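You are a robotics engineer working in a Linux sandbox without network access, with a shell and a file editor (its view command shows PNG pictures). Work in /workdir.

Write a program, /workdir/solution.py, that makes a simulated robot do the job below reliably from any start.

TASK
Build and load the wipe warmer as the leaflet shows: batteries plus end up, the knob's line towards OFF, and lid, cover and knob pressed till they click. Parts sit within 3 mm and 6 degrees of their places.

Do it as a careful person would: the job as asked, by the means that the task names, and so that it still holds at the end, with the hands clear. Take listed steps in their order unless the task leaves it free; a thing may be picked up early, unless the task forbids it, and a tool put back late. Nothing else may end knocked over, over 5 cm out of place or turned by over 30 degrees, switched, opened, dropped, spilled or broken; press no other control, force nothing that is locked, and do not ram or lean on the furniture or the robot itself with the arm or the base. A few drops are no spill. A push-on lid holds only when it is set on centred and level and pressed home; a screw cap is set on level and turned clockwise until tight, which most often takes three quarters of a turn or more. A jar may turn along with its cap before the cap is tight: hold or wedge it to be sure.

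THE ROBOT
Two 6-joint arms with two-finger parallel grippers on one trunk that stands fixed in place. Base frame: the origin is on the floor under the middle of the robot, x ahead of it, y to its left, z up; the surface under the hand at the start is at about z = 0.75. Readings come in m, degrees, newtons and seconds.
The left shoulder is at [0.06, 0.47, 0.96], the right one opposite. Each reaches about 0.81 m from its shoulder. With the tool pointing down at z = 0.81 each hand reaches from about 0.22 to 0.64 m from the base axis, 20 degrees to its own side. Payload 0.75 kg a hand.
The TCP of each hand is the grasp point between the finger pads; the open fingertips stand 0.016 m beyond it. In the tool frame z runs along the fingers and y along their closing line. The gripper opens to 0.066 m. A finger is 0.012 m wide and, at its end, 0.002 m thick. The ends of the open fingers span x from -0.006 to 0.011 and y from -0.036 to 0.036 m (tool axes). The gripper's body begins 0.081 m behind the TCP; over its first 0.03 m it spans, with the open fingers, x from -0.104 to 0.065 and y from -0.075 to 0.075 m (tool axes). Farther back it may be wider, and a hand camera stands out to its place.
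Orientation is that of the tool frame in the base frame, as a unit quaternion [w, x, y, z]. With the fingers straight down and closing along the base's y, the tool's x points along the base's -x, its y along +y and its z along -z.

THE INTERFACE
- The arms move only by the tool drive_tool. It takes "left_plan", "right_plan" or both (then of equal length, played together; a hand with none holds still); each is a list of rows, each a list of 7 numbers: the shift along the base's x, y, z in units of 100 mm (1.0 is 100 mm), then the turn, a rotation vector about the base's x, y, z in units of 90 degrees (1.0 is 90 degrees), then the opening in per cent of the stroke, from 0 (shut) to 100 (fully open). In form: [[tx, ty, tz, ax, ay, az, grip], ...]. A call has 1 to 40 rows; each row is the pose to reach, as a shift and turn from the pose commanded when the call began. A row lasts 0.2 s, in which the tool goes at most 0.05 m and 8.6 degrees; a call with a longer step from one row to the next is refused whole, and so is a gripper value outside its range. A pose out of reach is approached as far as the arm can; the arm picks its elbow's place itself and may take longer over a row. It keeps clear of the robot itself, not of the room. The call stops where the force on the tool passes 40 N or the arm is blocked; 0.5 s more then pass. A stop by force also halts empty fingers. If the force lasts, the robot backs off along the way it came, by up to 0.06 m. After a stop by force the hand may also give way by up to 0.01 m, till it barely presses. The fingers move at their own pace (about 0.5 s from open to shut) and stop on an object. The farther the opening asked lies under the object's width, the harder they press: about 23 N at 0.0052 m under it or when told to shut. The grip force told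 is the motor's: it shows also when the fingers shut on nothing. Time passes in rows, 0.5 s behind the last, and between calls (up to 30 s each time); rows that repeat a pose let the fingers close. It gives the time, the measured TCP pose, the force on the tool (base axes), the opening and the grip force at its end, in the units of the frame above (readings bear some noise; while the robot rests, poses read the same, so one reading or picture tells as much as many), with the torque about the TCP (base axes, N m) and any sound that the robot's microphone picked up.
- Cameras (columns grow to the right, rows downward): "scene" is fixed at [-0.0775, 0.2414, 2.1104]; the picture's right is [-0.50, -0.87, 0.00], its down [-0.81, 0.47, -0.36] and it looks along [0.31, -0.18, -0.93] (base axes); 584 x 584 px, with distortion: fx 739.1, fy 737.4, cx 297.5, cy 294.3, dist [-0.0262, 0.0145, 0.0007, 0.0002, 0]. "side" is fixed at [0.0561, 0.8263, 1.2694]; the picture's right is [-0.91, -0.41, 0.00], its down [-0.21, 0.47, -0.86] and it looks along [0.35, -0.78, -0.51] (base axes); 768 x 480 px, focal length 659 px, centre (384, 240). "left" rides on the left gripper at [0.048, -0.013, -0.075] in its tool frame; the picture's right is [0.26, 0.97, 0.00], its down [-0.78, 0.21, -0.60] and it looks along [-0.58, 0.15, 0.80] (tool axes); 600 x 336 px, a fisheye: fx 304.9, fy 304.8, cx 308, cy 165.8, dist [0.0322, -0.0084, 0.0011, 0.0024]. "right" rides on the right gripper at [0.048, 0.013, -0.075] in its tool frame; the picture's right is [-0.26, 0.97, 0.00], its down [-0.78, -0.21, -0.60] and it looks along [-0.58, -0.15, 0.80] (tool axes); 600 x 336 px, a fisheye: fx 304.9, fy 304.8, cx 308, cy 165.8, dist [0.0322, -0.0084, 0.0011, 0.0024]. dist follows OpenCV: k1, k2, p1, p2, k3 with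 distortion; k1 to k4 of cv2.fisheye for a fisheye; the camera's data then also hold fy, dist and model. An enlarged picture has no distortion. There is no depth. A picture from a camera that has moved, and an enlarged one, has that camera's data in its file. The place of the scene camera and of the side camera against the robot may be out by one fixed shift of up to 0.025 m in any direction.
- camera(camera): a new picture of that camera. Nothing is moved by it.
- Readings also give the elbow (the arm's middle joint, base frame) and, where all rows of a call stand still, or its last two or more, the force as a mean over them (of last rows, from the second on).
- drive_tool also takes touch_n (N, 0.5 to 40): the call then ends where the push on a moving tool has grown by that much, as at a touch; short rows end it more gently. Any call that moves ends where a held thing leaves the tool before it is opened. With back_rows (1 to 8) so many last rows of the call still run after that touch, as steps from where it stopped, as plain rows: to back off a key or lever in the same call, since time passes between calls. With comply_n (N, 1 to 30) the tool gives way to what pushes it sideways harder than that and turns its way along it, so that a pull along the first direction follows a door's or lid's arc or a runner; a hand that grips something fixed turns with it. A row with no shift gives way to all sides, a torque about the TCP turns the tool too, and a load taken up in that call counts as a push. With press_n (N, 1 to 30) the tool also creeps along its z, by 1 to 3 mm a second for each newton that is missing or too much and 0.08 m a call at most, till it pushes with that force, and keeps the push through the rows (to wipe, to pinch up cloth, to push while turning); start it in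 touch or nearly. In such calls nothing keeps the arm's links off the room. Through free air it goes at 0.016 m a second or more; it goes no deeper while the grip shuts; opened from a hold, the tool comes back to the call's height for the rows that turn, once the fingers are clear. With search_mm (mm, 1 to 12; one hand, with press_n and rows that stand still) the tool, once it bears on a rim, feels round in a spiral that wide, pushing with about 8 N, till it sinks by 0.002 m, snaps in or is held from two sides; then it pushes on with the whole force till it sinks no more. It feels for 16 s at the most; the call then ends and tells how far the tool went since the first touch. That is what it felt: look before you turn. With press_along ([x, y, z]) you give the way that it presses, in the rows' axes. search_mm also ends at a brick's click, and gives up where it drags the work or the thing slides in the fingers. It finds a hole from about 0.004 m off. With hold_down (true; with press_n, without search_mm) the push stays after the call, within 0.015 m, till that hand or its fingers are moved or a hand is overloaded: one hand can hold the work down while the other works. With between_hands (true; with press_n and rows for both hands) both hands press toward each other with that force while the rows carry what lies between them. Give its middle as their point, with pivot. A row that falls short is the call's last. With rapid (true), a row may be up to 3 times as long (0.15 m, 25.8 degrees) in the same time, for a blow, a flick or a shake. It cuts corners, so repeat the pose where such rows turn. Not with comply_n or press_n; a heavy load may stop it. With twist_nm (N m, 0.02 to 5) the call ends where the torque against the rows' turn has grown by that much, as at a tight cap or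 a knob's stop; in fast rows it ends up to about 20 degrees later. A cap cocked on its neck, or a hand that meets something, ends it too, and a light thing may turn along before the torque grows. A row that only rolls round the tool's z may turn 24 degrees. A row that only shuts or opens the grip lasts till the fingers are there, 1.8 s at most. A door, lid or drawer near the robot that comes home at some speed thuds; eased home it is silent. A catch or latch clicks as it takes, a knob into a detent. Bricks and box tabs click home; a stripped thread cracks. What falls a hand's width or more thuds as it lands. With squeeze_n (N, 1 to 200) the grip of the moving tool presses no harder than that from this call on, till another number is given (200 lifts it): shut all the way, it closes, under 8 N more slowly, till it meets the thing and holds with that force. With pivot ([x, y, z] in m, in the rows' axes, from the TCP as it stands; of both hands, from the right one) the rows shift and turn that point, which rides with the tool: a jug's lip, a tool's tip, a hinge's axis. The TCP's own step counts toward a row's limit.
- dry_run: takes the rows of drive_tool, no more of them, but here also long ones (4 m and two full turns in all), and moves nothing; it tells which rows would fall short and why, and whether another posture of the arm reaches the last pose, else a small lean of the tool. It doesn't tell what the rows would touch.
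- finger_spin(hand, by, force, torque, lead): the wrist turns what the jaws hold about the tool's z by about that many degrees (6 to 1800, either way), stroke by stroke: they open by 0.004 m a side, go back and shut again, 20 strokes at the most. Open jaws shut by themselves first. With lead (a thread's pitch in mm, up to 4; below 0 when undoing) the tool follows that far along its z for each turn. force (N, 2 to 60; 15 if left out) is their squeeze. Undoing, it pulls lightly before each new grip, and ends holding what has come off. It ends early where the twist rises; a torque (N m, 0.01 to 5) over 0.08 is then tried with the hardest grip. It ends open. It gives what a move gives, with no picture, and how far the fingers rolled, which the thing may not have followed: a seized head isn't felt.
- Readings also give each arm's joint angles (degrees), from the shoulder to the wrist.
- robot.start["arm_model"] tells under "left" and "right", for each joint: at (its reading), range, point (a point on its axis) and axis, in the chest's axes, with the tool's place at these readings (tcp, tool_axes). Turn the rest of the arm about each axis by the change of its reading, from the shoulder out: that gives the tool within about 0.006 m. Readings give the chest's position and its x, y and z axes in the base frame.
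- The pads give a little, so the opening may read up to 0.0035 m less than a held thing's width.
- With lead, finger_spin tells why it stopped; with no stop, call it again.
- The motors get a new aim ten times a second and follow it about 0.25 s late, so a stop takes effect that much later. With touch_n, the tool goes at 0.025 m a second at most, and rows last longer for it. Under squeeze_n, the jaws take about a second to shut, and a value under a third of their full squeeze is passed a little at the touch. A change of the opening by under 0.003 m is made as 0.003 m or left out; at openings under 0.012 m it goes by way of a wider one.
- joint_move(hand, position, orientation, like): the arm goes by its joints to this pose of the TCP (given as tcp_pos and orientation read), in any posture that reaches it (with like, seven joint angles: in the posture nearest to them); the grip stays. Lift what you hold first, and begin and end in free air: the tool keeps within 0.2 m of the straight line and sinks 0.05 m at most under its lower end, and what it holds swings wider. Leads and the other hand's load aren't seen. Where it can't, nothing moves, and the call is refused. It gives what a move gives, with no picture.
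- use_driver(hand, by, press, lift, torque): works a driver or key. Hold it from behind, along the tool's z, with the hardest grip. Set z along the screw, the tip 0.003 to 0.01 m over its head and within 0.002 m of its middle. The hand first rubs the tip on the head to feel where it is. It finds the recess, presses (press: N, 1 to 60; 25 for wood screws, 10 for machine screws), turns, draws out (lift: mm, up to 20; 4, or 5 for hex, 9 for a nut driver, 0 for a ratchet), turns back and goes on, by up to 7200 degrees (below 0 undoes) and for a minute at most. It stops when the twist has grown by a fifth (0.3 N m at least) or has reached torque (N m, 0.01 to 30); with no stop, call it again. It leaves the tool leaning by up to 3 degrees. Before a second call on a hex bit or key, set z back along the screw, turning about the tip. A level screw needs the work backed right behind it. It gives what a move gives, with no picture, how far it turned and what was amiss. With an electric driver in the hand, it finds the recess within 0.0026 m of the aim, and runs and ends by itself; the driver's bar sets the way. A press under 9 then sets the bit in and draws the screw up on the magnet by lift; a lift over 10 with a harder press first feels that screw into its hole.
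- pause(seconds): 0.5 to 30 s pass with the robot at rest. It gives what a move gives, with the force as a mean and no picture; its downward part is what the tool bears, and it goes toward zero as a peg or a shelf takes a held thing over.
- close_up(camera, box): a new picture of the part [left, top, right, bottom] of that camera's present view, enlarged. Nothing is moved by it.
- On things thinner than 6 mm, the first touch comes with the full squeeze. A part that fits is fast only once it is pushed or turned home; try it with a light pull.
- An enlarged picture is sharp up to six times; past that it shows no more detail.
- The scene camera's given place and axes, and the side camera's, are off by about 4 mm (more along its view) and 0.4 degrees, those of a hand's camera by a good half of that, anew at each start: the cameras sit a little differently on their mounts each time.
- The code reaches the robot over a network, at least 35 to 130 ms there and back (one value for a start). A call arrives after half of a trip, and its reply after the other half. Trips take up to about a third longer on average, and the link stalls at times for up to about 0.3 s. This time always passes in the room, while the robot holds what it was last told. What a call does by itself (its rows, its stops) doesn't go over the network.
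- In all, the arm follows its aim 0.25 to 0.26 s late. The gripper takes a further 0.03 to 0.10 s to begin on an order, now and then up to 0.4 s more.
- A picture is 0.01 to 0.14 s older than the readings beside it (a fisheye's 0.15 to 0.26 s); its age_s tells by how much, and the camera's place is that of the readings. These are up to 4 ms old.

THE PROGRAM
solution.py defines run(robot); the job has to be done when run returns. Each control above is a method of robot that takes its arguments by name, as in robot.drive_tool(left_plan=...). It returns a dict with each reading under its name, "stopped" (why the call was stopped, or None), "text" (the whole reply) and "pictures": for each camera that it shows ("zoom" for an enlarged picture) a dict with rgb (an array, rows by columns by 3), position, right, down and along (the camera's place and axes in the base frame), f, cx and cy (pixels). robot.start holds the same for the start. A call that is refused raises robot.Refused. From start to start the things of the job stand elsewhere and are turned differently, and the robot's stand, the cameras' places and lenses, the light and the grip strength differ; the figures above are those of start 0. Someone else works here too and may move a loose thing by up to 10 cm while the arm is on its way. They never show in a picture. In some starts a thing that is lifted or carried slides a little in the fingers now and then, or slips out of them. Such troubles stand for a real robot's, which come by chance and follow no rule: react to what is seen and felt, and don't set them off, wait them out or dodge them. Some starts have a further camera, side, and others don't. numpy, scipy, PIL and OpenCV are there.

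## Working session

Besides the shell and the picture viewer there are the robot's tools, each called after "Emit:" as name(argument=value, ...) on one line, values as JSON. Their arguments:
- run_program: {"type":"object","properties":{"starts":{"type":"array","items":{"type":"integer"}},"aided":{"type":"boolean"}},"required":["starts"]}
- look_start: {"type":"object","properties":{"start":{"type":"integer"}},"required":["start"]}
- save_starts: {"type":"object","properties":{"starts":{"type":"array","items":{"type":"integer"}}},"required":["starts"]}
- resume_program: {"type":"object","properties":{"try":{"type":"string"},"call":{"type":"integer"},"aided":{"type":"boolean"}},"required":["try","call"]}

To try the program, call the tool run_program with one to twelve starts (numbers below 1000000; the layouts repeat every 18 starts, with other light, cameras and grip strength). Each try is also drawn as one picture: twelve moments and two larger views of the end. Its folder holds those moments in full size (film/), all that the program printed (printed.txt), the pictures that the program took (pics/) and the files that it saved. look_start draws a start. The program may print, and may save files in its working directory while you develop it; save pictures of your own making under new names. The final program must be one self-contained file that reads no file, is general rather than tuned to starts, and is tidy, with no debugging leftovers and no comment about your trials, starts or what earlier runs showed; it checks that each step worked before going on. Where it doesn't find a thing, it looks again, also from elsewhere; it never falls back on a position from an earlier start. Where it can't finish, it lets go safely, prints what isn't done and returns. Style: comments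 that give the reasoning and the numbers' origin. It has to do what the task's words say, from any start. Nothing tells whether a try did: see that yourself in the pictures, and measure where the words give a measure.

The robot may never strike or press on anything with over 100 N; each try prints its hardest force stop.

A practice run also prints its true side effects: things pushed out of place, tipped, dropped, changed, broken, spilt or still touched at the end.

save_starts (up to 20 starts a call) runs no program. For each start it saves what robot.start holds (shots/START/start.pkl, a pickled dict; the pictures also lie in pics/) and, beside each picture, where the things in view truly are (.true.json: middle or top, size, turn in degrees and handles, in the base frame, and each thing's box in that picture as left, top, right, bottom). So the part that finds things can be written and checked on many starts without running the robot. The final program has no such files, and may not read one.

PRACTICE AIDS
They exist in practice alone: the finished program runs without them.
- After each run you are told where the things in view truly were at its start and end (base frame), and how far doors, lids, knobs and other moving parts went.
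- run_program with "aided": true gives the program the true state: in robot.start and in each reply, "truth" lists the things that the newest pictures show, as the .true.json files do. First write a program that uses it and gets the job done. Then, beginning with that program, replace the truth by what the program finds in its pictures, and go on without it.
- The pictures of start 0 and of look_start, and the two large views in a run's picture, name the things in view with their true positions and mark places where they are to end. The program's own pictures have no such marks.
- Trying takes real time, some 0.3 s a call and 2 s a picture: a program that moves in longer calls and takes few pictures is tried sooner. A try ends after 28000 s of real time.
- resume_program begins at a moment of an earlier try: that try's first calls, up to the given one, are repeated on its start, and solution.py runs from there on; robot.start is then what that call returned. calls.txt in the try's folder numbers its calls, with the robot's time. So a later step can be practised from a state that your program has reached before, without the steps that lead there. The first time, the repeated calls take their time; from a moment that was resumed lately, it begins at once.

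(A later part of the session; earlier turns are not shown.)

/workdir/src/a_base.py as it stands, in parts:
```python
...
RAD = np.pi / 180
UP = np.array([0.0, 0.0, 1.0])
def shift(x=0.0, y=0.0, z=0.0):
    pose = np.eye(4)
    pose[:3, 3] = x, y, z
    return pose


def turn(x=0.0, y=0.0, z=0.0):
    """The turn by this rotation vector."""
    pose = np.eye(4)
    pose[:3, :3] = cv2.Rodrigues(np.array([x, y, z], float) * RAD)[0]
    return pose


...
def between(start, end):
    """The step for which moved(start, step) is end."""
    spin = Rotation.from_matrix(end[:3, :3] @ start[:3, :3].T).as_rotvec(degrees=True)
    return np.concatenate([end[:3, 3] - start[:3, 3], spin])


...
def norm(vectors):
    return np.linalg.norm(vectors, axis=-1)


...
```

```bash
cd /workdir
cat > src/e_kin.py <<'EOF'


# ----------------------------------------------------------------------------
# The arm's kinematics. Joints: base, shoulder, elbow, roll, pitch, spin.
# ----------------------------------------------------------------------------

DOWN = turn(y=180)                 # fingers straight down, closing along the base's y
JOINT_AXES = (2, 1, 1, 2, 1, 2)    # each joint's axis in its own link's frame


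class Chain:
    """Forward and inverse kinematics, with the link lengths of the robot's arm model."""

    def __init__(self, start, side):
        model = start["arm_model"][side]
        point = np.array(model["point"] + [model["tcp"]]) * 1000
        self.shoulder = np.round(np.array(start["chest position"]) * 1000 + point[1])
        self.upper = norm(point[3] - point[1])
        self.fore = norm(point[5] - point[3])
        self.hand = norm(point[7] - point[5])
        # The upper arm is cranked: its line leans by this much at a reading of 0.
        rise = point[3] - point[1]
        ahead = np.cross(model["axis"][1], UP)
        self.crank = np.arctan2(rise @ ahead, rise[2]) / RAD - model["at"][1]
        # The left arm reads its base, roll and spin joints the other way round.
        mirror = np.sign(model["axis"][0][2])
        self.signs = np.array([mirror, 1, 1, mirror, 1, mirror])
        elbow = self.upper * np.array([np.sin(self.crank * RAD), 0, np.cos(self.crank * RAD)])
        self.links = [self.shoulder, np.zeros(3), elbow, self.fore * UP, np.zeros(3), np.zeros(3)]

    def frames(self, joints):
        """The frames of the six joints and of the tool."""
        pose, frames = np.eye(4), []
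        for link, axis, angle in zip(self.links, JOINT_AXES, joints):
            pose = pose @ shift(*link) @ turn(*np.eye(3)[axis] * angle)
            frames.append(pose)
        return frames + [pose @ shift(z=self.hand)]

    def tool(self, joints):
        return self.frames(joints)[-1]

    def jacobian(self, joints):
        """The tool's shift (mm) and turn (degrees) for a degree of each joint."""
        *frames, tool = self.frames(joints)
        axes = np.array([frame[:3, axis] for frame, axis in zip(frames, JOINT_AXES)])
        levers = tool[:3, 3] - np.array([frame[:3, 3] for frame in frames])
        return np.hstack([np.cross(axes, levers) * RAD, axes]).T

    def solve(self, tool):
        """Joint angles for a tool pose (elbow up, wrist bent down); stretched if out of reach."""
        wrist = tool[:3, 3] - self.hand * tool[:3, 2] - self.shoulder
        cosine = (wrist @ wrist - self.upper ** 2 - self.fore ** 2) / (2 * self.upper * self.fore)
        bend = np.arccos(np.clip(cosine, -1, 1))
        lean = np.arctan2(norm(wrist[:2]), wrist[2]) - np.arctan2(
            self.fore * np.sin(bend), self.upper + self.fore * np.cos(bend))
        base = np.arctan2(wrist[1], wrist[0]) / RAD
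        rest = (turn(z=base) @ turn(y=(lean + bend) / RAD)).T @ tool
        return np.array([base, lean / RAD - self.crank, bend / RAD + self.crank,
                         np.arctan2(rest[1, 2], rest[0, 2]) / RAD,
                         np.arccos(np.clip(rest[2, 2], -1, 1)) / RAD,
                         np.arctan2(rest[2, 1], -rest[2, 0]) / RAD])
EOF
cat src/a_base.py src/e_kin.py > solution.py; cat >> solution.py <<'EOF'
import pickle
def run(robot):
    np.set_printoptions(precision=2,suppress=True,linewidth=200)
    log=[]
    for h,sg in (('left',1),('right',-1)):
        ch=Chain(robot.start,h); print(ch.upper,ch.fore,ch.hand,ch.crank,ch.shoulder)
        st={'cmd':shift(330,250*sg,950)@DOWN}
        r=robot.joint_move(hand=h,position=[.33,.25*sg,.95],orientation=[0,0,1,0]); print(r['t'],r[h+'_tcp_pos'],r[h+'_joint angles'])
        def go(qs,tag):
            Ts=[ch.tool(q) for q in qs]
            rows=[[*map(float,between(st['cmd'],T)/[100,100,100,90,90,90]),100] for T in Ts]
            r=robot.drive_tool(**{h+'_plan':rows}); st['cmd']=Ts[-1]; st['q']=qs[-1]
            log.append(dict(h=h,tag=tag,qc=qs[-1],q=np.array(r[h+'_joint angles'])[[0,1,3,4,5,6]]*ch.signs,p=np.array(r[h+'_tcp_pos'])*1e3,F=np.r_[r[h+'_wrist_force'],r[h+'_wrist_torque']],t=r['t']))
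        st['q']=ch.solve(st['cmd'])
        rng=np.random.default_rng(0)
        for T in (shift(330,250*sg,880)@DOWN, shift(390,30*sg,900)@DOWN):
            q0=ch.solve(T); go(list(np.linspace(st['q'],q0,10)[1:]),'big'); go([q0]*5,'still')
            for k in range(24):
                q=q0+rng.normal(size=6)*[.6,.6,1,1,1,1]
                go(list(np.linspace(st['q'],q,[2,4][k%2])[1:]),'r%d'%(k%2))
                if k%3==0: go([q]*5,'still')
            for k in range(8):
                q=q0+rng.normal(size=6)*[.6,.6,1,1,1,1]
                go([q+np.array([.5,.7,.9,.8,.8,.8])*a*(-1)**i for i,a in enumerate(np.linspace(1.5,0,10))],'dither')
        go(list(np.linspace(st['q'],ch.solve(shift(300,300*sg,1000)@DOWN),12)[1:]),'big')
    pickle.dump((log,{k:v for k,v in robot.start.items() if k!='pictures'}),open('log.pkl','wb'))
EOF
```

```text
(no output)
```

Emit:
run_program(starts=[0,21], aided=true)

```text
start 0: the program ran to its end; ended at 253 s after 172 calls; force stops 0; side effects: none; picture: runs/007_start0/film.png
truly, at the start (base frame, m): warmer housing middle [0.378, 0.006, 0.788], turned 6.0 degrees; heater plate middle [0.353, 0.368, 0.767], turned -93.0 degrees; twin tub middle [0.473, 0.359, 0.776], turned 89.0 degrees; wipe stack middle [0.345, 0.236, 0.769], turned -93.0 degrees; press plate middle [0.288, -0.33, 0.761], turned -98.0 degrees; wipe stack middle [0.485, 0.228, 0.769], turned -93.0 degrees; press plate middle [0.426, -0.35, 0.761], turned -98.0 degrees; battery middle [0.281, -0.139, 0.779], turned -98.0 degrees; battery middle [0.345, -0.148, 0.779], turned -98.0 degrees; warmer lid middle [0.448, -0.216, 0.77], turned -98.0 degrees; battery cover middle [0.301, -0.204, 0.764], turned -98.0 degrees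; heat knob middle [0.292, -0.267, 0.763], turned -98.0 degrees; parts tray middle [0.42, 0.314, 0.757], turned -93.0 degrees; parts tray middle [0.37, -0.253, 0.757], turned -98.0 degrees; wipe warmer leaflet middle [0.658, -0.01, 0.883], turned -94.0 degrees
truly, at the end (base frame, m): warmer housing middle [0.378, 0.006, 0.788], turned 6.0 degrees; heater plate middle [0.353, 0.368, 0.767], turned -93.0 degrees; twin tub middle [0.473, 0.359, 0.776], turned 89.0 degrees; wipe stack middle [0.345, 0.236, 0.769], turned -93.0 degrees; press plate middle [0.288, -0.33, 0.761], turned -98.0 degrees; wipe stack middle [0.485, 0.228, 0.769], turned -93.0 degrees; press plate middle [0.426, -0.35, 0.761], turned -98.0 degrees; battery middle [0.281, -0.139, 0.779], turned -98.0 degrees; battery middle [0.345, -0.148, 0.779], turned -98.0 degrees; warmer lid middle [0.448, -0.216, 0.77], turned -98.0 degrees; battery cover middle [0.301, -0.204, 0.764], turned -98.0 degrees; heat knob middle [0.292, -0.267, 0.763], turned -98.0 degrees; parts tray middle [0.37, -0.253, 0.757], turned -98.0 degrees; parts tray middle [0.42, 0.314, 0.757], turned -93.0 degrees; wet wipe middle [0.659, -0.288, 0.759], its own corners [[0.671, -0.269, 0.756], [0.707, -0.249, 0.753], [0.607, -0.331, 0.772], [0.615, -0.344, 0.75]], 27% lying open
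truly, parts that move: yellow bottle lid turns from 0 (shut) to 150 (open) degrees: -0 at the start, -0 to -0 on the way, -0 at the end
305.83613259391046 300.02734875340946 199.75832898780465 11.217700662326965 [ 60. 470. 960.]
1.4 [0.3281, 0.2494, 0.9423] [39.4, 2.9, 0.0, 109.6, 0.0, 68.8, 39.2]
305.8941320130218 299.98201612763387 199.75389858523417 11.233668700531638 [  60. -470.  960.]
127.7 [0.3287, -0.2485, 0.9459] [39.6, 2.5, 0.0, 109.3, -0.1, 69.0, 39.7]

start 21: the program ran to its end; ended at 253 s after 172 calls; force stops 0; side effects: none; picture: runs/007_start21/film.png
truly, at the start (base frame, m): warmer housing middle [0.374, 0.049, 0.788], turned 114.0 degrees; heater plate middle [0.264, 0.38, 0.767], turned -83.0 degrees; twin tub middle [0.403, 0.396, 0.776], turned -83.0 degrees; wipe stack middle [0.279, 0.249, 0.769], turned -83.0 degrees; press plate middle [0.334, -0.327, 0.761], turned -84.0 degrees; wipe stack middle [0.418, 0.265, 0.769], turned -83.0 degrees; press plate middle [0.473, -0.311, 0.761], turned -84.0 degrees; battery middle [0.278, -0.144, 0.779], turned -84.0 degrees; battery middle [0.343, -0.137, 0.779], turned -84.0 degrees; warmer lid middle [0.46, -0.176, 0.77], turned -84.0 degrees; battery cover middle [0.315, -0.202, 0.764], turned -84.0 degrees; heat knob middle [0.322, -0.265, 0.763], turned -84.0 degrees; parts tray middle [0.394, -0.231, 0.757], turned -84.0 degrees; wipe warmer leaflet middle [0.622, 0.069, 0.883], turned -83.0 degrees; parts tray middle [0.339, 0.339, 0.757], turned -83.0 degrees; wet wipe middle [0.678, -0.212, 0.759], its own corners [[0.688, -0.192, 0.756], [0.72, -0.165, 0.753], [0.635, -0.264, 0.772], [0.645, -0.275, 0.75]], 27% lying open
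truly, at the end (base frame, m): warmer housing middle [0.374, 0.049, 0.788], turned 114.0 degrees; heater plate middle [0.264, 0.38, 0.767], turned -83.0 degrees; twin tub middle [0.403, 0.396, 0.776], turned -83.0 degrees; wipe stack middle [0.279, 0.249, 0.769], turned -83.0 degrees; press plate middle [0.334, -0.327, 0.761], turned -84.0 degrees; wipe stack middle [0.418, 0.265, 0.769], turned -83.0 degrees; press plate middle [0.473, -0.311, 0.761], turned -84.0 degrees; battery middle [0.278, -0.144, 0.779], turned -84.0 degrees; battery middle [0.343, -0.137, 0.779], turned -84.0 degrees; warmer lid middle [0.46, -0.176, 0.77], turned -84.0 degrees; battery cover middle [0.315, -0.202, 0.764], turned -84.0 degrees; heat knob middle [0.322, -0.265, 0.763], turned -84.0 degrees; parts tray middle [0.339, 0.339, 0.757], turned -83.0 degrees; parts tray middle [0.394, -0.231, 0.757], turned -84.0 degrees; wipe warmer leaflet middle [0.622, 0.069, 0.883], turned -83.0 degrees
truly, parts that move: yellow bottle lid turns from 0 (shut) to 150 (open) degrees: -0 at the start, -0 to -0 on the way, -0 at the end
305.88345819936063 299.9525629162051 199.76613827173017 11.231676676846455 [ 60. 470. 960.]
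1.7 [0.3282, 0.2479, 0.9418] [39.7, 3.2, 0.0, 109.3, -0.1, 69.1, 39.4]
305.9019614190141 299.91842224178225 199.75680213699857 11.22394244652848 [  60. -470.  960.]
128.1 [0.3292, -0.2491, 0.942] [39.4, 3.2, 0.0, 109.2, -0.1, 69.2, 39.5]
```

```bash
cd /workdir && ls -la . src tmp && cat solution.py
```

```text
.:
total 104
drwxr-xr-x  8 agent agent  4096 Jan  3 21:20 .
drwxr-xr-x 22 root  root   4096 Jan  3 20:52 ..
-rw-r--r--  1 agent agent  1661 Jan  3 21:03 explib.py
-rw-r--r--  1 agent agent  5389 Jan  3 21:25 geo.py
-rw-r--r--  1 agent agent   622 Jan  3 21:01 mont.py
drwxr-xr-x  2 agent agent  4096 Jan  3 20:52 pics
drwxr-xr-x 11 agent agent  4096 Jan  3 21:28 runs
drwxr-xr-x 20 agent agent  4096 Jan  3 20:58 shots
-rw-r--r--  1 agent agent  6705 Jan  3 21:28 solution.py
drwxr-xr-x  2 agent agent  4096 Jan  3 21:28 src
drwxr-xr-x  3 agent agent  4096 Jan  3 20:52 start0
drwxr-xr-x  2 agent agent  4096 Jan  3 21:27 tmp
-rw-r--r--  1 agent agent 42438 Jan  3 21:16 truth18.pkl

src:
total 32
drwxr-xr-x 2 agent agent 4096 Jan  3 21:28 .
drwxr-xr-x 8 agent agent 4096 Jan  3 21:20 ..
-rw-r--r-- 1 agent agent 1794 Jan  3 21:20 a_base.py
-rw-r--r-- 1 agent agent 6006 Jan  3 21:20 b_shape.py
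-rw-r--r-- 1 agent agent 6922 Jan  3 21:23 d_vision.py
-rw-r--r-- 1 agent agent 3210 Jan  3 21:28 e_kin.py

tmp:
total 4484
drwxr-xr-x 2 agent agent    4096 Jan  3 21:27 .
drwxr-xr-x 8 agent agent    4096 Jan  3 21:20 ..
-rw-r--r-- 1 agent agent 2081795 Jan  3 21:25 a.png
-rw-r--r-- 1 agent agent 2462944 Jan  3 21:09 b.png
-rw-r--r-- 1 agent agent    2066 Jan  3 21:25 ba.py
-rw-r--r-- 1 agent agent    2515 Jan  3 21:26 cal.py
-rw-r--r-- 1 agent agent    2368 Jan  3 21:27 cal2.py
-rw-r--r-- 1 agent agent    1314 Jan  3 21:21 fit1.py
-rw-r--r-- 1 agent agent     611 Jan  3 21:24 o1
-rw-r--r-- 1 agent agent     610 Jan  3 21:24 o2
-rw-r--r-- 1 agent agent     322 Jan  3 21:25 ov.py
-rw-r--r-- 1 agent agent    1172 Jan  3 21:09 rect.py
import cv2
import numpy as np
from scipy.spatial.transform import Rotation

# ----------------------------------------------------------------------------
# Poses. Lengths are in mm, angles in degrees, poses are 4 x 4 matrices.
# ----------------------------------------------------------------------------

RAD = np.pi / 180
UP = np.array([0.0, 0.0, 1.0])


def shift(x=0.0, y=0.0, z=0.0):
    pose = np.eye(4)
    pose[:3, 3] = x, y, z
    return pose


def turn(x=0.0, y=0.0, z=0.0):
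    """The turn by this rotation vector."""
    pose = np.eye(4)
    pose[:3, :3] = cv2.Rodrigues(np.array([x, y, z], float) * RAD)[0]
    return pose


def flat(x, y, z, yaw):
    """The pose of a thing that stands level."""
    return shift(x, y, z) @ turn(z=yaw)


def inv(pose):
    out = np.eye(4)
    out[:3, :3] = pose[:3, :3].T
    out[:3, 3] = -out[:3, :3] @ pose[:3, 3]
    return out


def apply(pose, points):
    return np.asarray(points, float) @ pose[:3, :3].T + pose[:3, 3]


def moved(pose, step):
    """The pose after a shift (step[:3]) and a turn about its own origin (step[3:])."""
    out = turn(*step[3:]) @ pose
    out[:3, 3] = pose[:3, 3] + step[:3]
    return out


def between(start, end):
    """The step for which moved(start, step) is end."""
    spin = Rotation.from_matrix(end[:3, :3] @ start[:3, :3].T).as_rotvec(degrees=True)
    return np.concatenate([end[:3, 3] - start[:3, 3], spin])


def yaw_of(pose):
    return np.arctan2(pose[1, 0], pose[0, 0]) / RAD


def tilt_of(pose):
    return np.arccos(np.clip(pose[2, 2], -1, 1)) / RAD


def wrap(angle, period=360.0):
    return (angle + period / 2) % period - period / 2


def norm(vectors):
    return np.linalg.norm(vectors, axis=-1)


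def unit(vectors):
    return vectors / np.maximum(norm(vectors), 1e-9)[..., None]


# ----------------------------------------------------------------------------
# The arm's kinematics. Joints: base, shoulder, elbow, roll, pitch, spin.
# ----------------------------------------------------------------------------

DOWN = turn(y=180)                 # fingers straight down, closing along the base's y
JOINT_AXES = (2, 1, 1, 2, 1, 2)    # each joint's axis in its own link's frame


class Chain:
    """Forward and inverse kinematics, with the link lengths of the robot's arm model."""

    def __init__(self, start, side):
        model = start["arm_model"][side]
        point = np.array(model["point"] + [model["tcp"]]) * 1000
        self.shoulder = np.round(np.array(start["chest position"]) * 1000 + point[1])
        self.upper = norm(point[3] - point[1])
        self.fore = norm(point[5] - point[3])
        self.hand = norm(point[7] - point[5])
        # The upper arm is cranked: its line leans by this much at a reading of 0.
        rise = point[3] - point[1]
        ahead = np.cross(model["axis"][1], UP)
        self.crank = np.arctan2(rise @ ahead, rise[2]) / RAD - model["at"][1]
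        # The left arm reads its base, roll and spin joints the other way round.
        mirror = np.sign(model["axis"][0][2])
        self.signs = np.array([mirror, 1, 1, mirror, 1, mirror])
        elbow = self.upper * np.array([np.sin(self.crank * RAD), 0, np.cos(self.crank * RAD)])
        self.links = [self.shoulder, np.zeros(3), elbow, self.fore * UP, np.zeros(3), np.zeros(3)]

    def frames(self, joints):
        """The frames of the six joints and of the tool."""
        pose, frames = np.eye(4), []
        for link, axis, angle in zip(self.links, JOINT_AXES, joints):
            pose = pose @ shift(*link) @ turn(*np.eye(3)[axis] * angle)
            frames.append(pose)
        return frames + [pose @ shift(z=self.hand)]

    def tool(self, joints):
        return self.frames(joints)[-1]

    def jacobian(self, joints):
        """The tool's shift (mm) and turn (degrees) for a degree of each joint."""
        *frames, tool = self.frames(joints)
        axes = np.array([frame[:3, axis] for frame, axis in zip(frames, JOINT_AXES)])
        levers = tool[:3, 3] - np.array([frame[:3, 3] for frame in frames])
        return np.hstack([np.cross(axes, levers) * RAD, axes]).T

    def solve(self, tool):
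        """Joint angles for a tool pose (elbow up, wrist bent down); stretched if out of reach."""
        wrist = tool[:3, 3] - self.hand * tool[:3, 2] - self.shoulder
        cosine = (wrist @ wrist - self.upper ** 2 - self.fore ** 2) / (2 * self.upper * self.fore)
        bend = np.arccos(np.clip(cosine, -1, 1))
        lean = np.arctan2(norm(wrist[:2]), wrist[2]) - np.arctan2(
            self.fore * np.sin(bend), self.upper + self.fore * np.cos(bend))
        base = np.arctan2(wrist[1], wrist[0]) / RAD
        rest = (turn(z=base) @ turn(y=(lean + bend) / RAD)).T @ tool
        return np.array([base, lean / RAD - self.crank, bend / RAD + self.crank,
                         np.arctan2(rest[1, 2], rest[0, 2]) / RAD,
                         np.arccos(np.clip(rest[2, 2], -1, 1)) / RAD,
                         np.arctan2(rest[2, 1], -rest[2, 0]) / RAD])
import pickle
def run(robot):
    np.set_printoptions(precision=2,suppress=True,linewidth=200)
    log=[]
    for h,sg in (('left',1),('right',-1)):
        ch=Chain(robot.start,h); print(ch.upper,ch.fore,ch.hand,ch.crank,ch.shoulder)
        st={'cmd':shift(330,250*sg,950)@DOWN}
        r=robot.joint_move(hand=h,position=[.33,.25*sg,.95],orientation=[0,0,1,0]); print(r['t'],r[h+'_tcp_pos'],r[h+'_joint angles'])
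        def go(qs,tag):
            Ts=[ch.tool(q) for q in qs]
            rows=[[*map(float,between(st['cmd'],T)/[100,100,100,90,90,90]),100] for T in Ts]
            r=robot.drive_tool(**{h+'_plan':rows}); st['cmd']=Ts[-1]; st['q']=qs[-1]
            log.append(dict(h=h,tag=tag,qc=qs[-1],q=np.array(r[h+'_joint angles'])[[0,1,3,4,5,6]]*ch.signs,p=np.array(r[h+'_tcp_pos'])*1e3,F=np.r_[r[h+'_wrist_force'],r[h+'_wrist_torque']],t=r['t']))
        st['q']=ch.solve(st['cmd'])
        rng=np.random.default_rng(0)
        for T in (shift(330,250*sg,880)@DOWN, shift(390,30*sg,900)@DOWN):
            q0=ch.solve(T); go(list(np.linspace(st['q'],q0,10)[1:]),'big'); go([q0]*5,'still')
            for k in range(24):
                q=q0+rng.normal(size=6)*[.6,.6,1,1,1,1]
                go(list(np.linspace(st['q'],q,[2,4][k%2])[1:]),'r%d'%(k%2))
                if k%3==0: go([q]*5,'still')
            for k in range(8):
                q=q0+rng.normal(size=6)*[.6,.6,1,1,1,1]
                go([q+np.array([.5,.7,.9,.8,.8,.8])*a*(-1)**i for i,a in enumerate(np.linspace(1.5,0,10))],'dither')
        go(list(np.linspace(st['q'],ch.solve(shift(300,300*sg,1000)@DOWN),12)[1:]),'big')
    pickle.dump((log,{k:v for k,v in robot.start.items() if k!='pictures'}),open('log.pkl','wb'))
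```

```bash
cd /workdir && cat src/a_base.py src/b_shape.py src/d_vision.py src/e_kin.py
```

```text
import cv2
import numpy as np
from scipy.spatial.transform import Rotation

# ----------------------------------------------------------------------------
# Poses. Lengths are in mm, angles in degrees, poses are 4 x 4 matrices.
# ----------------------------------------------------------------------------

RAD = np.pi / 180
UP = np.array([0.0, 0.0, 1.0])


def shift(x=0.0, y=0.0, z=0.0):
    pose = np.eye(4)
    pose[:3, 3] = x, y, z
    return pose


def turn(x=0.0, y=0.0, z=0.0):
    """The turn by this rotation vector."""
    pose = np.eye(4)
    pose[:3, :3] = cv2.Rodrigues(np.array([x, y, z], float) * RAD)[0]
    return pose


def flat(x, y, z, yaw):
    """The pose of a thing that stands level."""
    return shift(x, y, z) @ turn(z=yaw)


def inv(pose):
    out = np.eye(4)
    out[:3, :3] = pose[:3, :3].T
    out[:3, 3] = -out[:3, :3] @ pose[:3, 3]
    return out


def apply(pose, points):
    return np.asarray(points, float) @ pose[:3, :3].T + pose[:3, 3]


def moved(pose, step):
    """The pose after a shift (step[:3]) and a turn about its own origin (step[3:])."""
    out = turn(*step[3:]) @ pose
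    out[:3, 3] = pose[:3, 3] + step[:3]
    return out


def between(start, end):
    """The step for which moved(start, step) is end."""
    spin = Rotation.from_matrix(end[:3, :3] @ start[:3, :3].T).as_rotvec(degrees=True)
    return np.concatenate([end[:3, 3] - start[:3, 3], spin])


def yaw_of(pose):
    return np.arctan2(pose[1, 0], pose[0, 0]) / RAD


def tilt_of(pose):
    return np.arccos(np.clip(pose[2, 2], -1, 1)) / RAD


def wrap(angle, period=360.0):
    return (angle + period / 2) % period - period / 2


def norm(vectors):
    return np.linalg.norm(vectors, axis=-1)


def unit(vectors):
    return vectors / np.maximum(norm(vectors), 1e-9)[..., None]


# ----------------------------------------------------------------------------
# Shapes: the edges that a camera can see, and the blocks that hide them.
# ----------------------------------------------------------------------------

def outline(sx, sy, radius, step):
    """Points and outward normals round a rectangle with rounded corners."""
    points, normals = [], []
    corners = np.array([[1, 1], [-1, 1], [-1, -1], [1, -1]]) * [sx / 2 - radius, sy / 2 - radius]
    for k in range(4):
        out = np.array([np.cos(k * np.pi / 2), np.sin(k * np.pi / 2)])
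        side = corners[k] - corners[k - 1]
        count = int(round(norm(side) / step))
        for i in range(count):
            points.append(corners[k - 1] + side * (i + 0.5) / count + radius * out)
            normals.append(out)
        count = int(round(radius * np.pi / 2 / step))
        for i in range(count):
            angle = (k + (i + 0.5) / count) * np.pi / 2
            normals.append(np.array([np.cos(angle), np.sin(angle)]))
            points.append(corners[k] + radius * normals[-1])
    return np.array(points), np.array(normals)


class Shape:
    """A rigid thing, with its origin under the middle of its foot."""

    def __init__(self, size, step=2.5):
        self.size = np.array(size, float)
        self.step = step
        # An edge sample: point, tangent, normal of its side face, bevel,
        # +1 / -1 / 0 for a top edge / foot edge / mark, and weight.
        self.edges = np.zeros((0, 12))
        self.posts = []
        self.blocks = np.zeros((0, 2, 3))

    def ring(self, sx, sy, radius, z, at=(0, 0), bevel=0.0, up=1, inner=False, weight=1.0, keep=None):
        """A level edge round a rounded rectangle (or a circle)."""
        points, normals = outline(sx, sy, radius, self.step)
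        rows = np.zeros((len(points), 12))
        rows[:, :2] = points + at
        rows[:, 2] = z
        rows[:, 3], rows[:, 4] = -normals[:, 1], normals[:, 0]
        rows[:, 6:8] = -normals if inner else normals
        rows[:, 9:] = bevel, up, weight
        if keep is not None:
            rows = rows[keep(rows[:, 0], rows[:, 1])]
        self.edges = np.vstack([self.edges, rows])

    def line(self, start, end, weight=1.0):
        start, end = np.array(start, float), np.array(end, float)
        count = max(1, int(round(norm(end - start) / self.step)))
        rows = np.zeros((count, 12))
        rows[:, :3] = start + np.outer((np.arange(count) + 0.5) / count, end - start)
        rows[:, 3:6] = unit(end - start)
        rows[:, 11] = weight
        self.edges = np.vstack([self.edges, rows])

    def corners(self, sx, sy, radius, z0, z1, at=(0, 0), weight=1.0):
        """Upright rounded corners; where they show as outline depends on the camera's place."""
        centres = {(at[0] + i * (sx / 2 - radius), at[1] + j * (sy / 2 - radius))
                   for i in (-1, 1) for j in (-1, 1)}
        self.posts += [(x, y, radius, z0, z1, weight) for x, y in sorted(centres)]

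    def block(self, sx, sy, radius, z0, z1, at=(0, 0)):
        """Solid matter; rounded corners are filled with a few crossed boxes."""
        for angle in (20, 45, 70) if radius > 2 else (45,):
            hx = sx / 2 - radius * (1 - np.cos(angle * RAD))
            hy = sy / 2 - radius * (1 - np.sin(angle * RAD))
            box = [[at[0] - hx, at[1] - hy, z0], [at[0] + hx, at[1] + hy, z1]]
            self.blocks = np.concatenate([self.blocks, [box]])

    def walls(self, sx, sy, radius, thick, z0, z1, at=(0, 0)):
        """Four walls round a hollow."""
        cut = 2 * min(radius, thick) * 0.7
        for side in (-1, 1):
            self.block(thick, sy - cut, 0, z0, z1, (at[0] + side * (sx - thick) / 2, at[1]))
            self.block(sx - cut, thick, 0, z0, z1, (at[0], at[1] + side * (sy - thick) / 2))

    def hides(self, points, eye, grow):
        """Which points the blocks, grown by so many mm, hide from the eye (all in own axes)."""
        ray = eye - points
        ray[np.abs(ray) < 1e-6] = 1e-6
        low = (self.blocks[None, :, 0] - grow - points[:, None]) / ray[:, None]
        high = (self.blocks[None, :, 1] + grow - points[:, None]) / ray[:, None]
        enter, leave = np.minimum(low, high).max(2), np.maximum(low, high).min(2)
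        return ((enter < leave) & (leave > 0) & (enter < 1)).any(1)

    def seen_from(self, eye):
        """Points, tangents and weights of the edges that show from there (in own axes)."""
        point, tangent, side = self.edges[:, :3], self.edges[:, 3:6], self.edges[:, 6:9]
        bevel, up, weight = self.edges[:, 9:].T
        top = np.outer(up, UP)
        sight = eye - point
        side_shows, top_shows = (side * sight).sum(1) > 0, (top * sight).sum(1) > 0
        bevel_shows = ((side + top) * sight).sum(1) > 0
        # A bevel has two edges. As an outline the outer one counts; between
        # two faces that both show, its middle stands for both, with less weight.
        crease = side_shows & top_shows
        share = np.where(crease, 0.5, np.where(top_shows, bevel_shows, ~bevel_shows))
        exact = point - bevel[:, None] * (share[:, None] * top + (1 - share[:, None]) * side)
        parts = [(point, exact, tangent, np.where(crease & (bevel > 0.4), 0.4, 1.0) * weight)]
        for x, y, radius, z0, z1, post_weight in self.posts:
            towards = eye[:2] - (x, y)
            half = np.arccos(min(1.0, radius / max(norm(towards), 1e-6)))
            heights = np.arange(z0 + self.step / 2, z1, self.step)
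            for angle in np.arctan2(towards[1], towards[0]) + np.array([-half, half]):
                post = np.outer(heights, UP) + (x + radius * np.cos(angle), y + radius * np.sin(angle), 0)
                parts.append((post, post, np.tile(UP, (len(post), 1)), np.full(len(post), post_weight)))
        point, exact, tangent, weight = (np.concatenate(column) for column in zip(*parts))
        shows = ~self.hides(point, eye, -0.15)
        return exact[shows], tangent[shows], weight[shows]


# ----------------------------------------------------------------------------
# Pictures, and fitting a shape's edges to them.
# ----------------------------------------------------------------------------

def camera_pose(picture):
    pose = np.eye(4)
    axes = np.array([picture["right"], picture["down"], picture["along"]], float).T
    pose[:3, :3] = Rotation.from_matrix(axes).as_matrix()
    pose[:3, 3] = np.asarray(picture["position"], float) * 1000
    return pose


class View:
    """An enlarged picture (so without distortion) and where its camera stands."""

    def __init__(self, picture):
        self.rgb = np.ascontiguousarray(picture["rgb"])
        self.f = float(picture["f"])
        self.centre = np.array([picture["cx"], picture["cy"]], float) - 0.5
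        self.pose = camera_pose(picture)
        self.size = np.array(self.rgb.shape[1::-1])
        self.free = np.full(self.rgb.shape[:2], 255, np.uint8)    # 0 where the fingers are
        import os; g=float(os.environ.get('G',1))
        self.smooth = cv2.GaussianBlur(128*(self.rgb.astype(np.float32)/128)**g, (0, 0), 0.9)
        level = self.smooth
        self.gx = cv2.Scharr(level, cv2.CV_32F, 1, 0, scale=1 / 32)
        self.gy = cv2.Scharr(level, cv2.CV_32F, 0, 1, scale=1 / 32)
        self.grain = float(np.median(norm(self.gx[::4, ::4])))

    def project(self, points):
        """Pixels and depths of points given in the base frame."""
        local = apply(inv(self.pose), points)
        depth = np.maximum(local[..., 2], 1e-3)
        return self.centre + self.f * local[..., :2] / depth[..., None], depth

    def shows(self, pixels, margin=3):
        inside = ((pixels > margin) & (pixels < self.size - 1 - margin)).all(-1)
        spot = np.where(inside[..., None], pixels, 0).round().astype(int)
        return inside & (self.free[spot[..., 1], spot[..., 0]] > 0)

    def hidden(self, points, others, grow=1.2):
        """Which points lie behind the other things, given as (shape, pose)."""
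        gone = np.zeros(len(points), bool)
        for shape, pose in others:
            back = inv(pose)
            gone |= shape.hides(apply(back, points), apply(back, self.pose[:3, 3]), grow)
        return gone


def sample(image, pixels):
    """Bilinear values of an image at an array of pixels."""
    grid = pixels.reshape(len(pixels), -1, 2).astype(np.float32)
    values = cv2.remap(image, grid, None, cv2.INTER_LINEAR, borderMode=cv2.BORDER_CONSTANT)
    return values.reshape(pixels.shape[:-1] + image.shape[2:])


class Edges:
    """The edge samples of a shape that a view should show at some pose."""

    def __init__(self, view, shape, pose, others=()):
        own, tangent, weight = shape.seen_from(apply(inv(pose), view.pose[:3, 3]))
        points = apply(pose, own)
        pixel, depth = view.project(points)
        along = view.project(apply(pose, own + tangent))[0] - pixel
        keep = (depth > 15) & view.shows(pixel)
        keep[keep] = ~view.hidden(points[keep], others)
        # Samples closer than some 4 pixels see the same grain, so they share their weight.
        weight = weight * np.minimum(1, norm(along) * shape.step / 4)
        self.own, self.pixel, self.weight = own[keep], pixel[keep], weight[keep]
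        self.along = unit(along[keep])
        self.across = self.along[:, ::-1] * (-1, 1)

    def strength(self, view, reach):
        """How strong a parallel edge is at each whole pixel within reach, across each sample."""
        across = np.arange(-reach, reach + 1)[None, :, None, None] * self.across[:, None, None]
        along = np.array([-2.0, 0.0, 2.0])[None, None, :, None] * self.along[:, None, None]
        spots = self.pixel[:, None, None] + across + along
        gx, gy = sample(view.gx, spots).mean(2), sample(view.gy, spots).mean(2)
        nx, ny = self.across[:, 0, None, None], self.across[:, 1, None, None]
        strength = norm(gx * nx + gy * ny) - 1.5 * norm(gy * nx - gx * ny)
        return strength * view.shows(spots[:, :, 1], 1)

    def candidates(self, view, reach, count=4):
        """Offsets (pixels) and merits (0 to 1) of the strongest edges near each sample."""
        strength = self.strength(view, reach + 1)
        before, here, after = strength[:, :-2], strength[:, 1:-1], strength[:, 2:]
        floor = 0.4 + 0.8 * view.grain
        peak = np.where((here > before) & (here >= after) & (here > floor), here - floor, 0)
        fine = 0.5 * (before - after) / np.minimum(before - 2 * here + after, -1e-6)
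        best = np.argsort(-peak, axis=1)[:, :count]
        peak = np.take_along_axis(peak, best, 1)
        offset = best - reach + np.clip(np.take_along_axis(fine, best, 1), -0.5, 0.5)
        merit = peak / (peak + floor) * np.sqrt(peak / np.maximum(peak[:, :1], 1e-6))
        return offset, merit


class Fit:
    """A pose, the share of its edges that were found, and its information matrix."""

    def __init__(self, pose, score=0.0, support=0.0, information=None):
        self.pose, self.score, self.support = pose, score, support
        self.information = np.zeros((6, 6)) if information is None else information


def fit_edges(view, shape, guess, sigma, others=(), reaches=(10, 5, 3), start=None):
    """Pull a shape's edges onto the picture's.

    sigma tells how far the pose may lie from the guess (three shifts, three
    turns, base axes). Each sample is drawn to the nearby edges by a bell
    curve that narrows from round to round, so stray edges lose their pull.
    """
    prior = np.diag(1 / np.asarray(sigma, float) ** 2)
    pose = guess if start is None else start
    axes = view.pose[:3, :3]
    for reach in reaches:
        edges = Edges(view, shape, pose, others)
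        if len(edges.own) < 8:
            return Fit(pose)
        offset, merit = edges.candidates(view, reach)
        for width in np.geomspace(0.6 * reach, max(0.9, 0.25 * reach), 5):
            points = apply(pose, edges.own)
            pixel, depth = view.project(points)
            miss = offset - ((pixel - edges.pixel) * edges.across).sum(1)[:, None]
            pull = merit * np.exp(-0.5 * (miss / width) ** 2)
            total = pull.sum(1)
            miss = (pull * miss).sum(1) / np.maximum(total, 1e-9)
            weight = edges.weight * total / (total + 0.25) / (1.5 * width) ** 2
            lean = ((pixel - view.centre) * edges.across).sum(1)
            slope = np.column_stack([edges.across * view.f, -lean]) / depth[:, None] @ axes.T
            jacobian = np.hstack([slope, np.cross(points - pose[:3, 3], slope) * RAD])
            information = jacobian.T @ (weight[:, None] * jacobian)
            wanted = jacobian.T @ (weight * miss) + prior @ between(pose, guess)
            pose = moved(pose, np.linalg.solve(information + prior, wanted))
    support = float((edges.weight * np.minimum(1, total / 0.4)).sum())
    return Fit(pose, support / edges.weight.sum(), support, information)


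# ----------------------------------------------------------------------------
# The arm's kinematics. Joints: base, shoulder, elbow, roll, pitch, spin.
# ----------------------------------------------------------------------------

DOWN = turn(y=180)                 # fingers straight down, closing along the base's y
JOINT_AXES = (2, 1, 1, 2, 1, 2)    # each joint's axis in its own link's frame


class Chain:
    """Forward and inverse kinematics, with the link lengths of the robot's arm model."""

    def __init__(self, start, side):
        model = start["arm_model"][side]
        point = np.array(model["point"] + [model["tcp"]]) * 1000
        self.shoulder = np.round(np.array(start["chest position"]) * 1000 + point[1])
        self.upper = norm(point[3] - point[1])
        self.fore = norm(point[5] - point[3])
        self.hand = norm(point[7] - point[5])
        # The upper arm is cranked: its line leans by this much at a reading of 0.
        rise = point[3] - point[1]
        ahead = np.cross(model["axis"][1], UP)
        self.crank = np.arctan2(rise @ ahead, rise[2]) / RAD - model["at"][1]
        # The left arm reads its base, roll and spin joints the other way round.
        mirror = np.sign(model["axis"][0][2])
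        self.signs = np.array([mirror, 1, 1, mirror, 1, mirror])
        elbow = self.upper * np.array([np.sin(self.crank * RAD), 0, np.cos(self.crank * RAD)])
        self.links = [self.shoulder, np.zeros(3), elbow, self.fore * UP, np.zeros(3), np.zeros(3)]

    def frames(self, joints):
        """The frames of the six joints and of the tool."""
        pose, frames = np.eye(4), []
        for link, axis, angle in zip(self.links, JOINT_AXES, joints):
            pose = pose @ shift(*link) @ turn(*np.eye(3)[axis] * angle)
            frames.append(pose)
        return frames + [pose @ shift(z=self.hand)]

    def tool(self, joints):
        return self.frames(joints)[-1]

    def jacobian(self, joints):
        """The tool's shift (mm) and turn (degrees) for a degree of each joint."""
        *frames, tool = self.frames(joints)
        axes = np.array([frame[:3, axis] for frame, axis in zip(frames, JOINT_AXES)])
        levers = tool[:3, 3] - np.array([frame[:3, 3] for frame in frames])
        return np.hstack([np.cross(axes, levers) * RAD, axes]).T

    def solve(self, tool):
        """Joint angles for a tool pose (elbow up, wrist bent down); stretched if out of reach."""
        wrist = tool[:3, 3] - self.hand * tool[:3, 2] - self.shoulder
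        cosine = (wrist @ wrist - self.upper ** 2 - self.fore ** 2) / (2 * self.upper * self.fore)
        bend = np.arccos(np.clip(cosine, -1, 1))
        lean = np.arctan2(norm(wrist[:2]), wrist[2]) - np.arctan2(
            self.fore * np.sin(bend), self.upper + self.fore * np.cos(bend))
        base = np.arctan2(wrist[1], wrist[0]) / RAD
        rest = (turn(z=base) @ turn(y=(lean + bend) / RAD)).T @ tool
        return np.array([base, lean / RAD - self.crank, bend / RAD + self.crank,
                         np.arctan2(rest[1, 2], rest[0, 2]) / RAD,
                         np.arccos(np.clip(rest[2, 2], -1, 1)) / RAD,
                         np.arctan2(rest[2, 1], -rest[2, 0]) / RAD])
```

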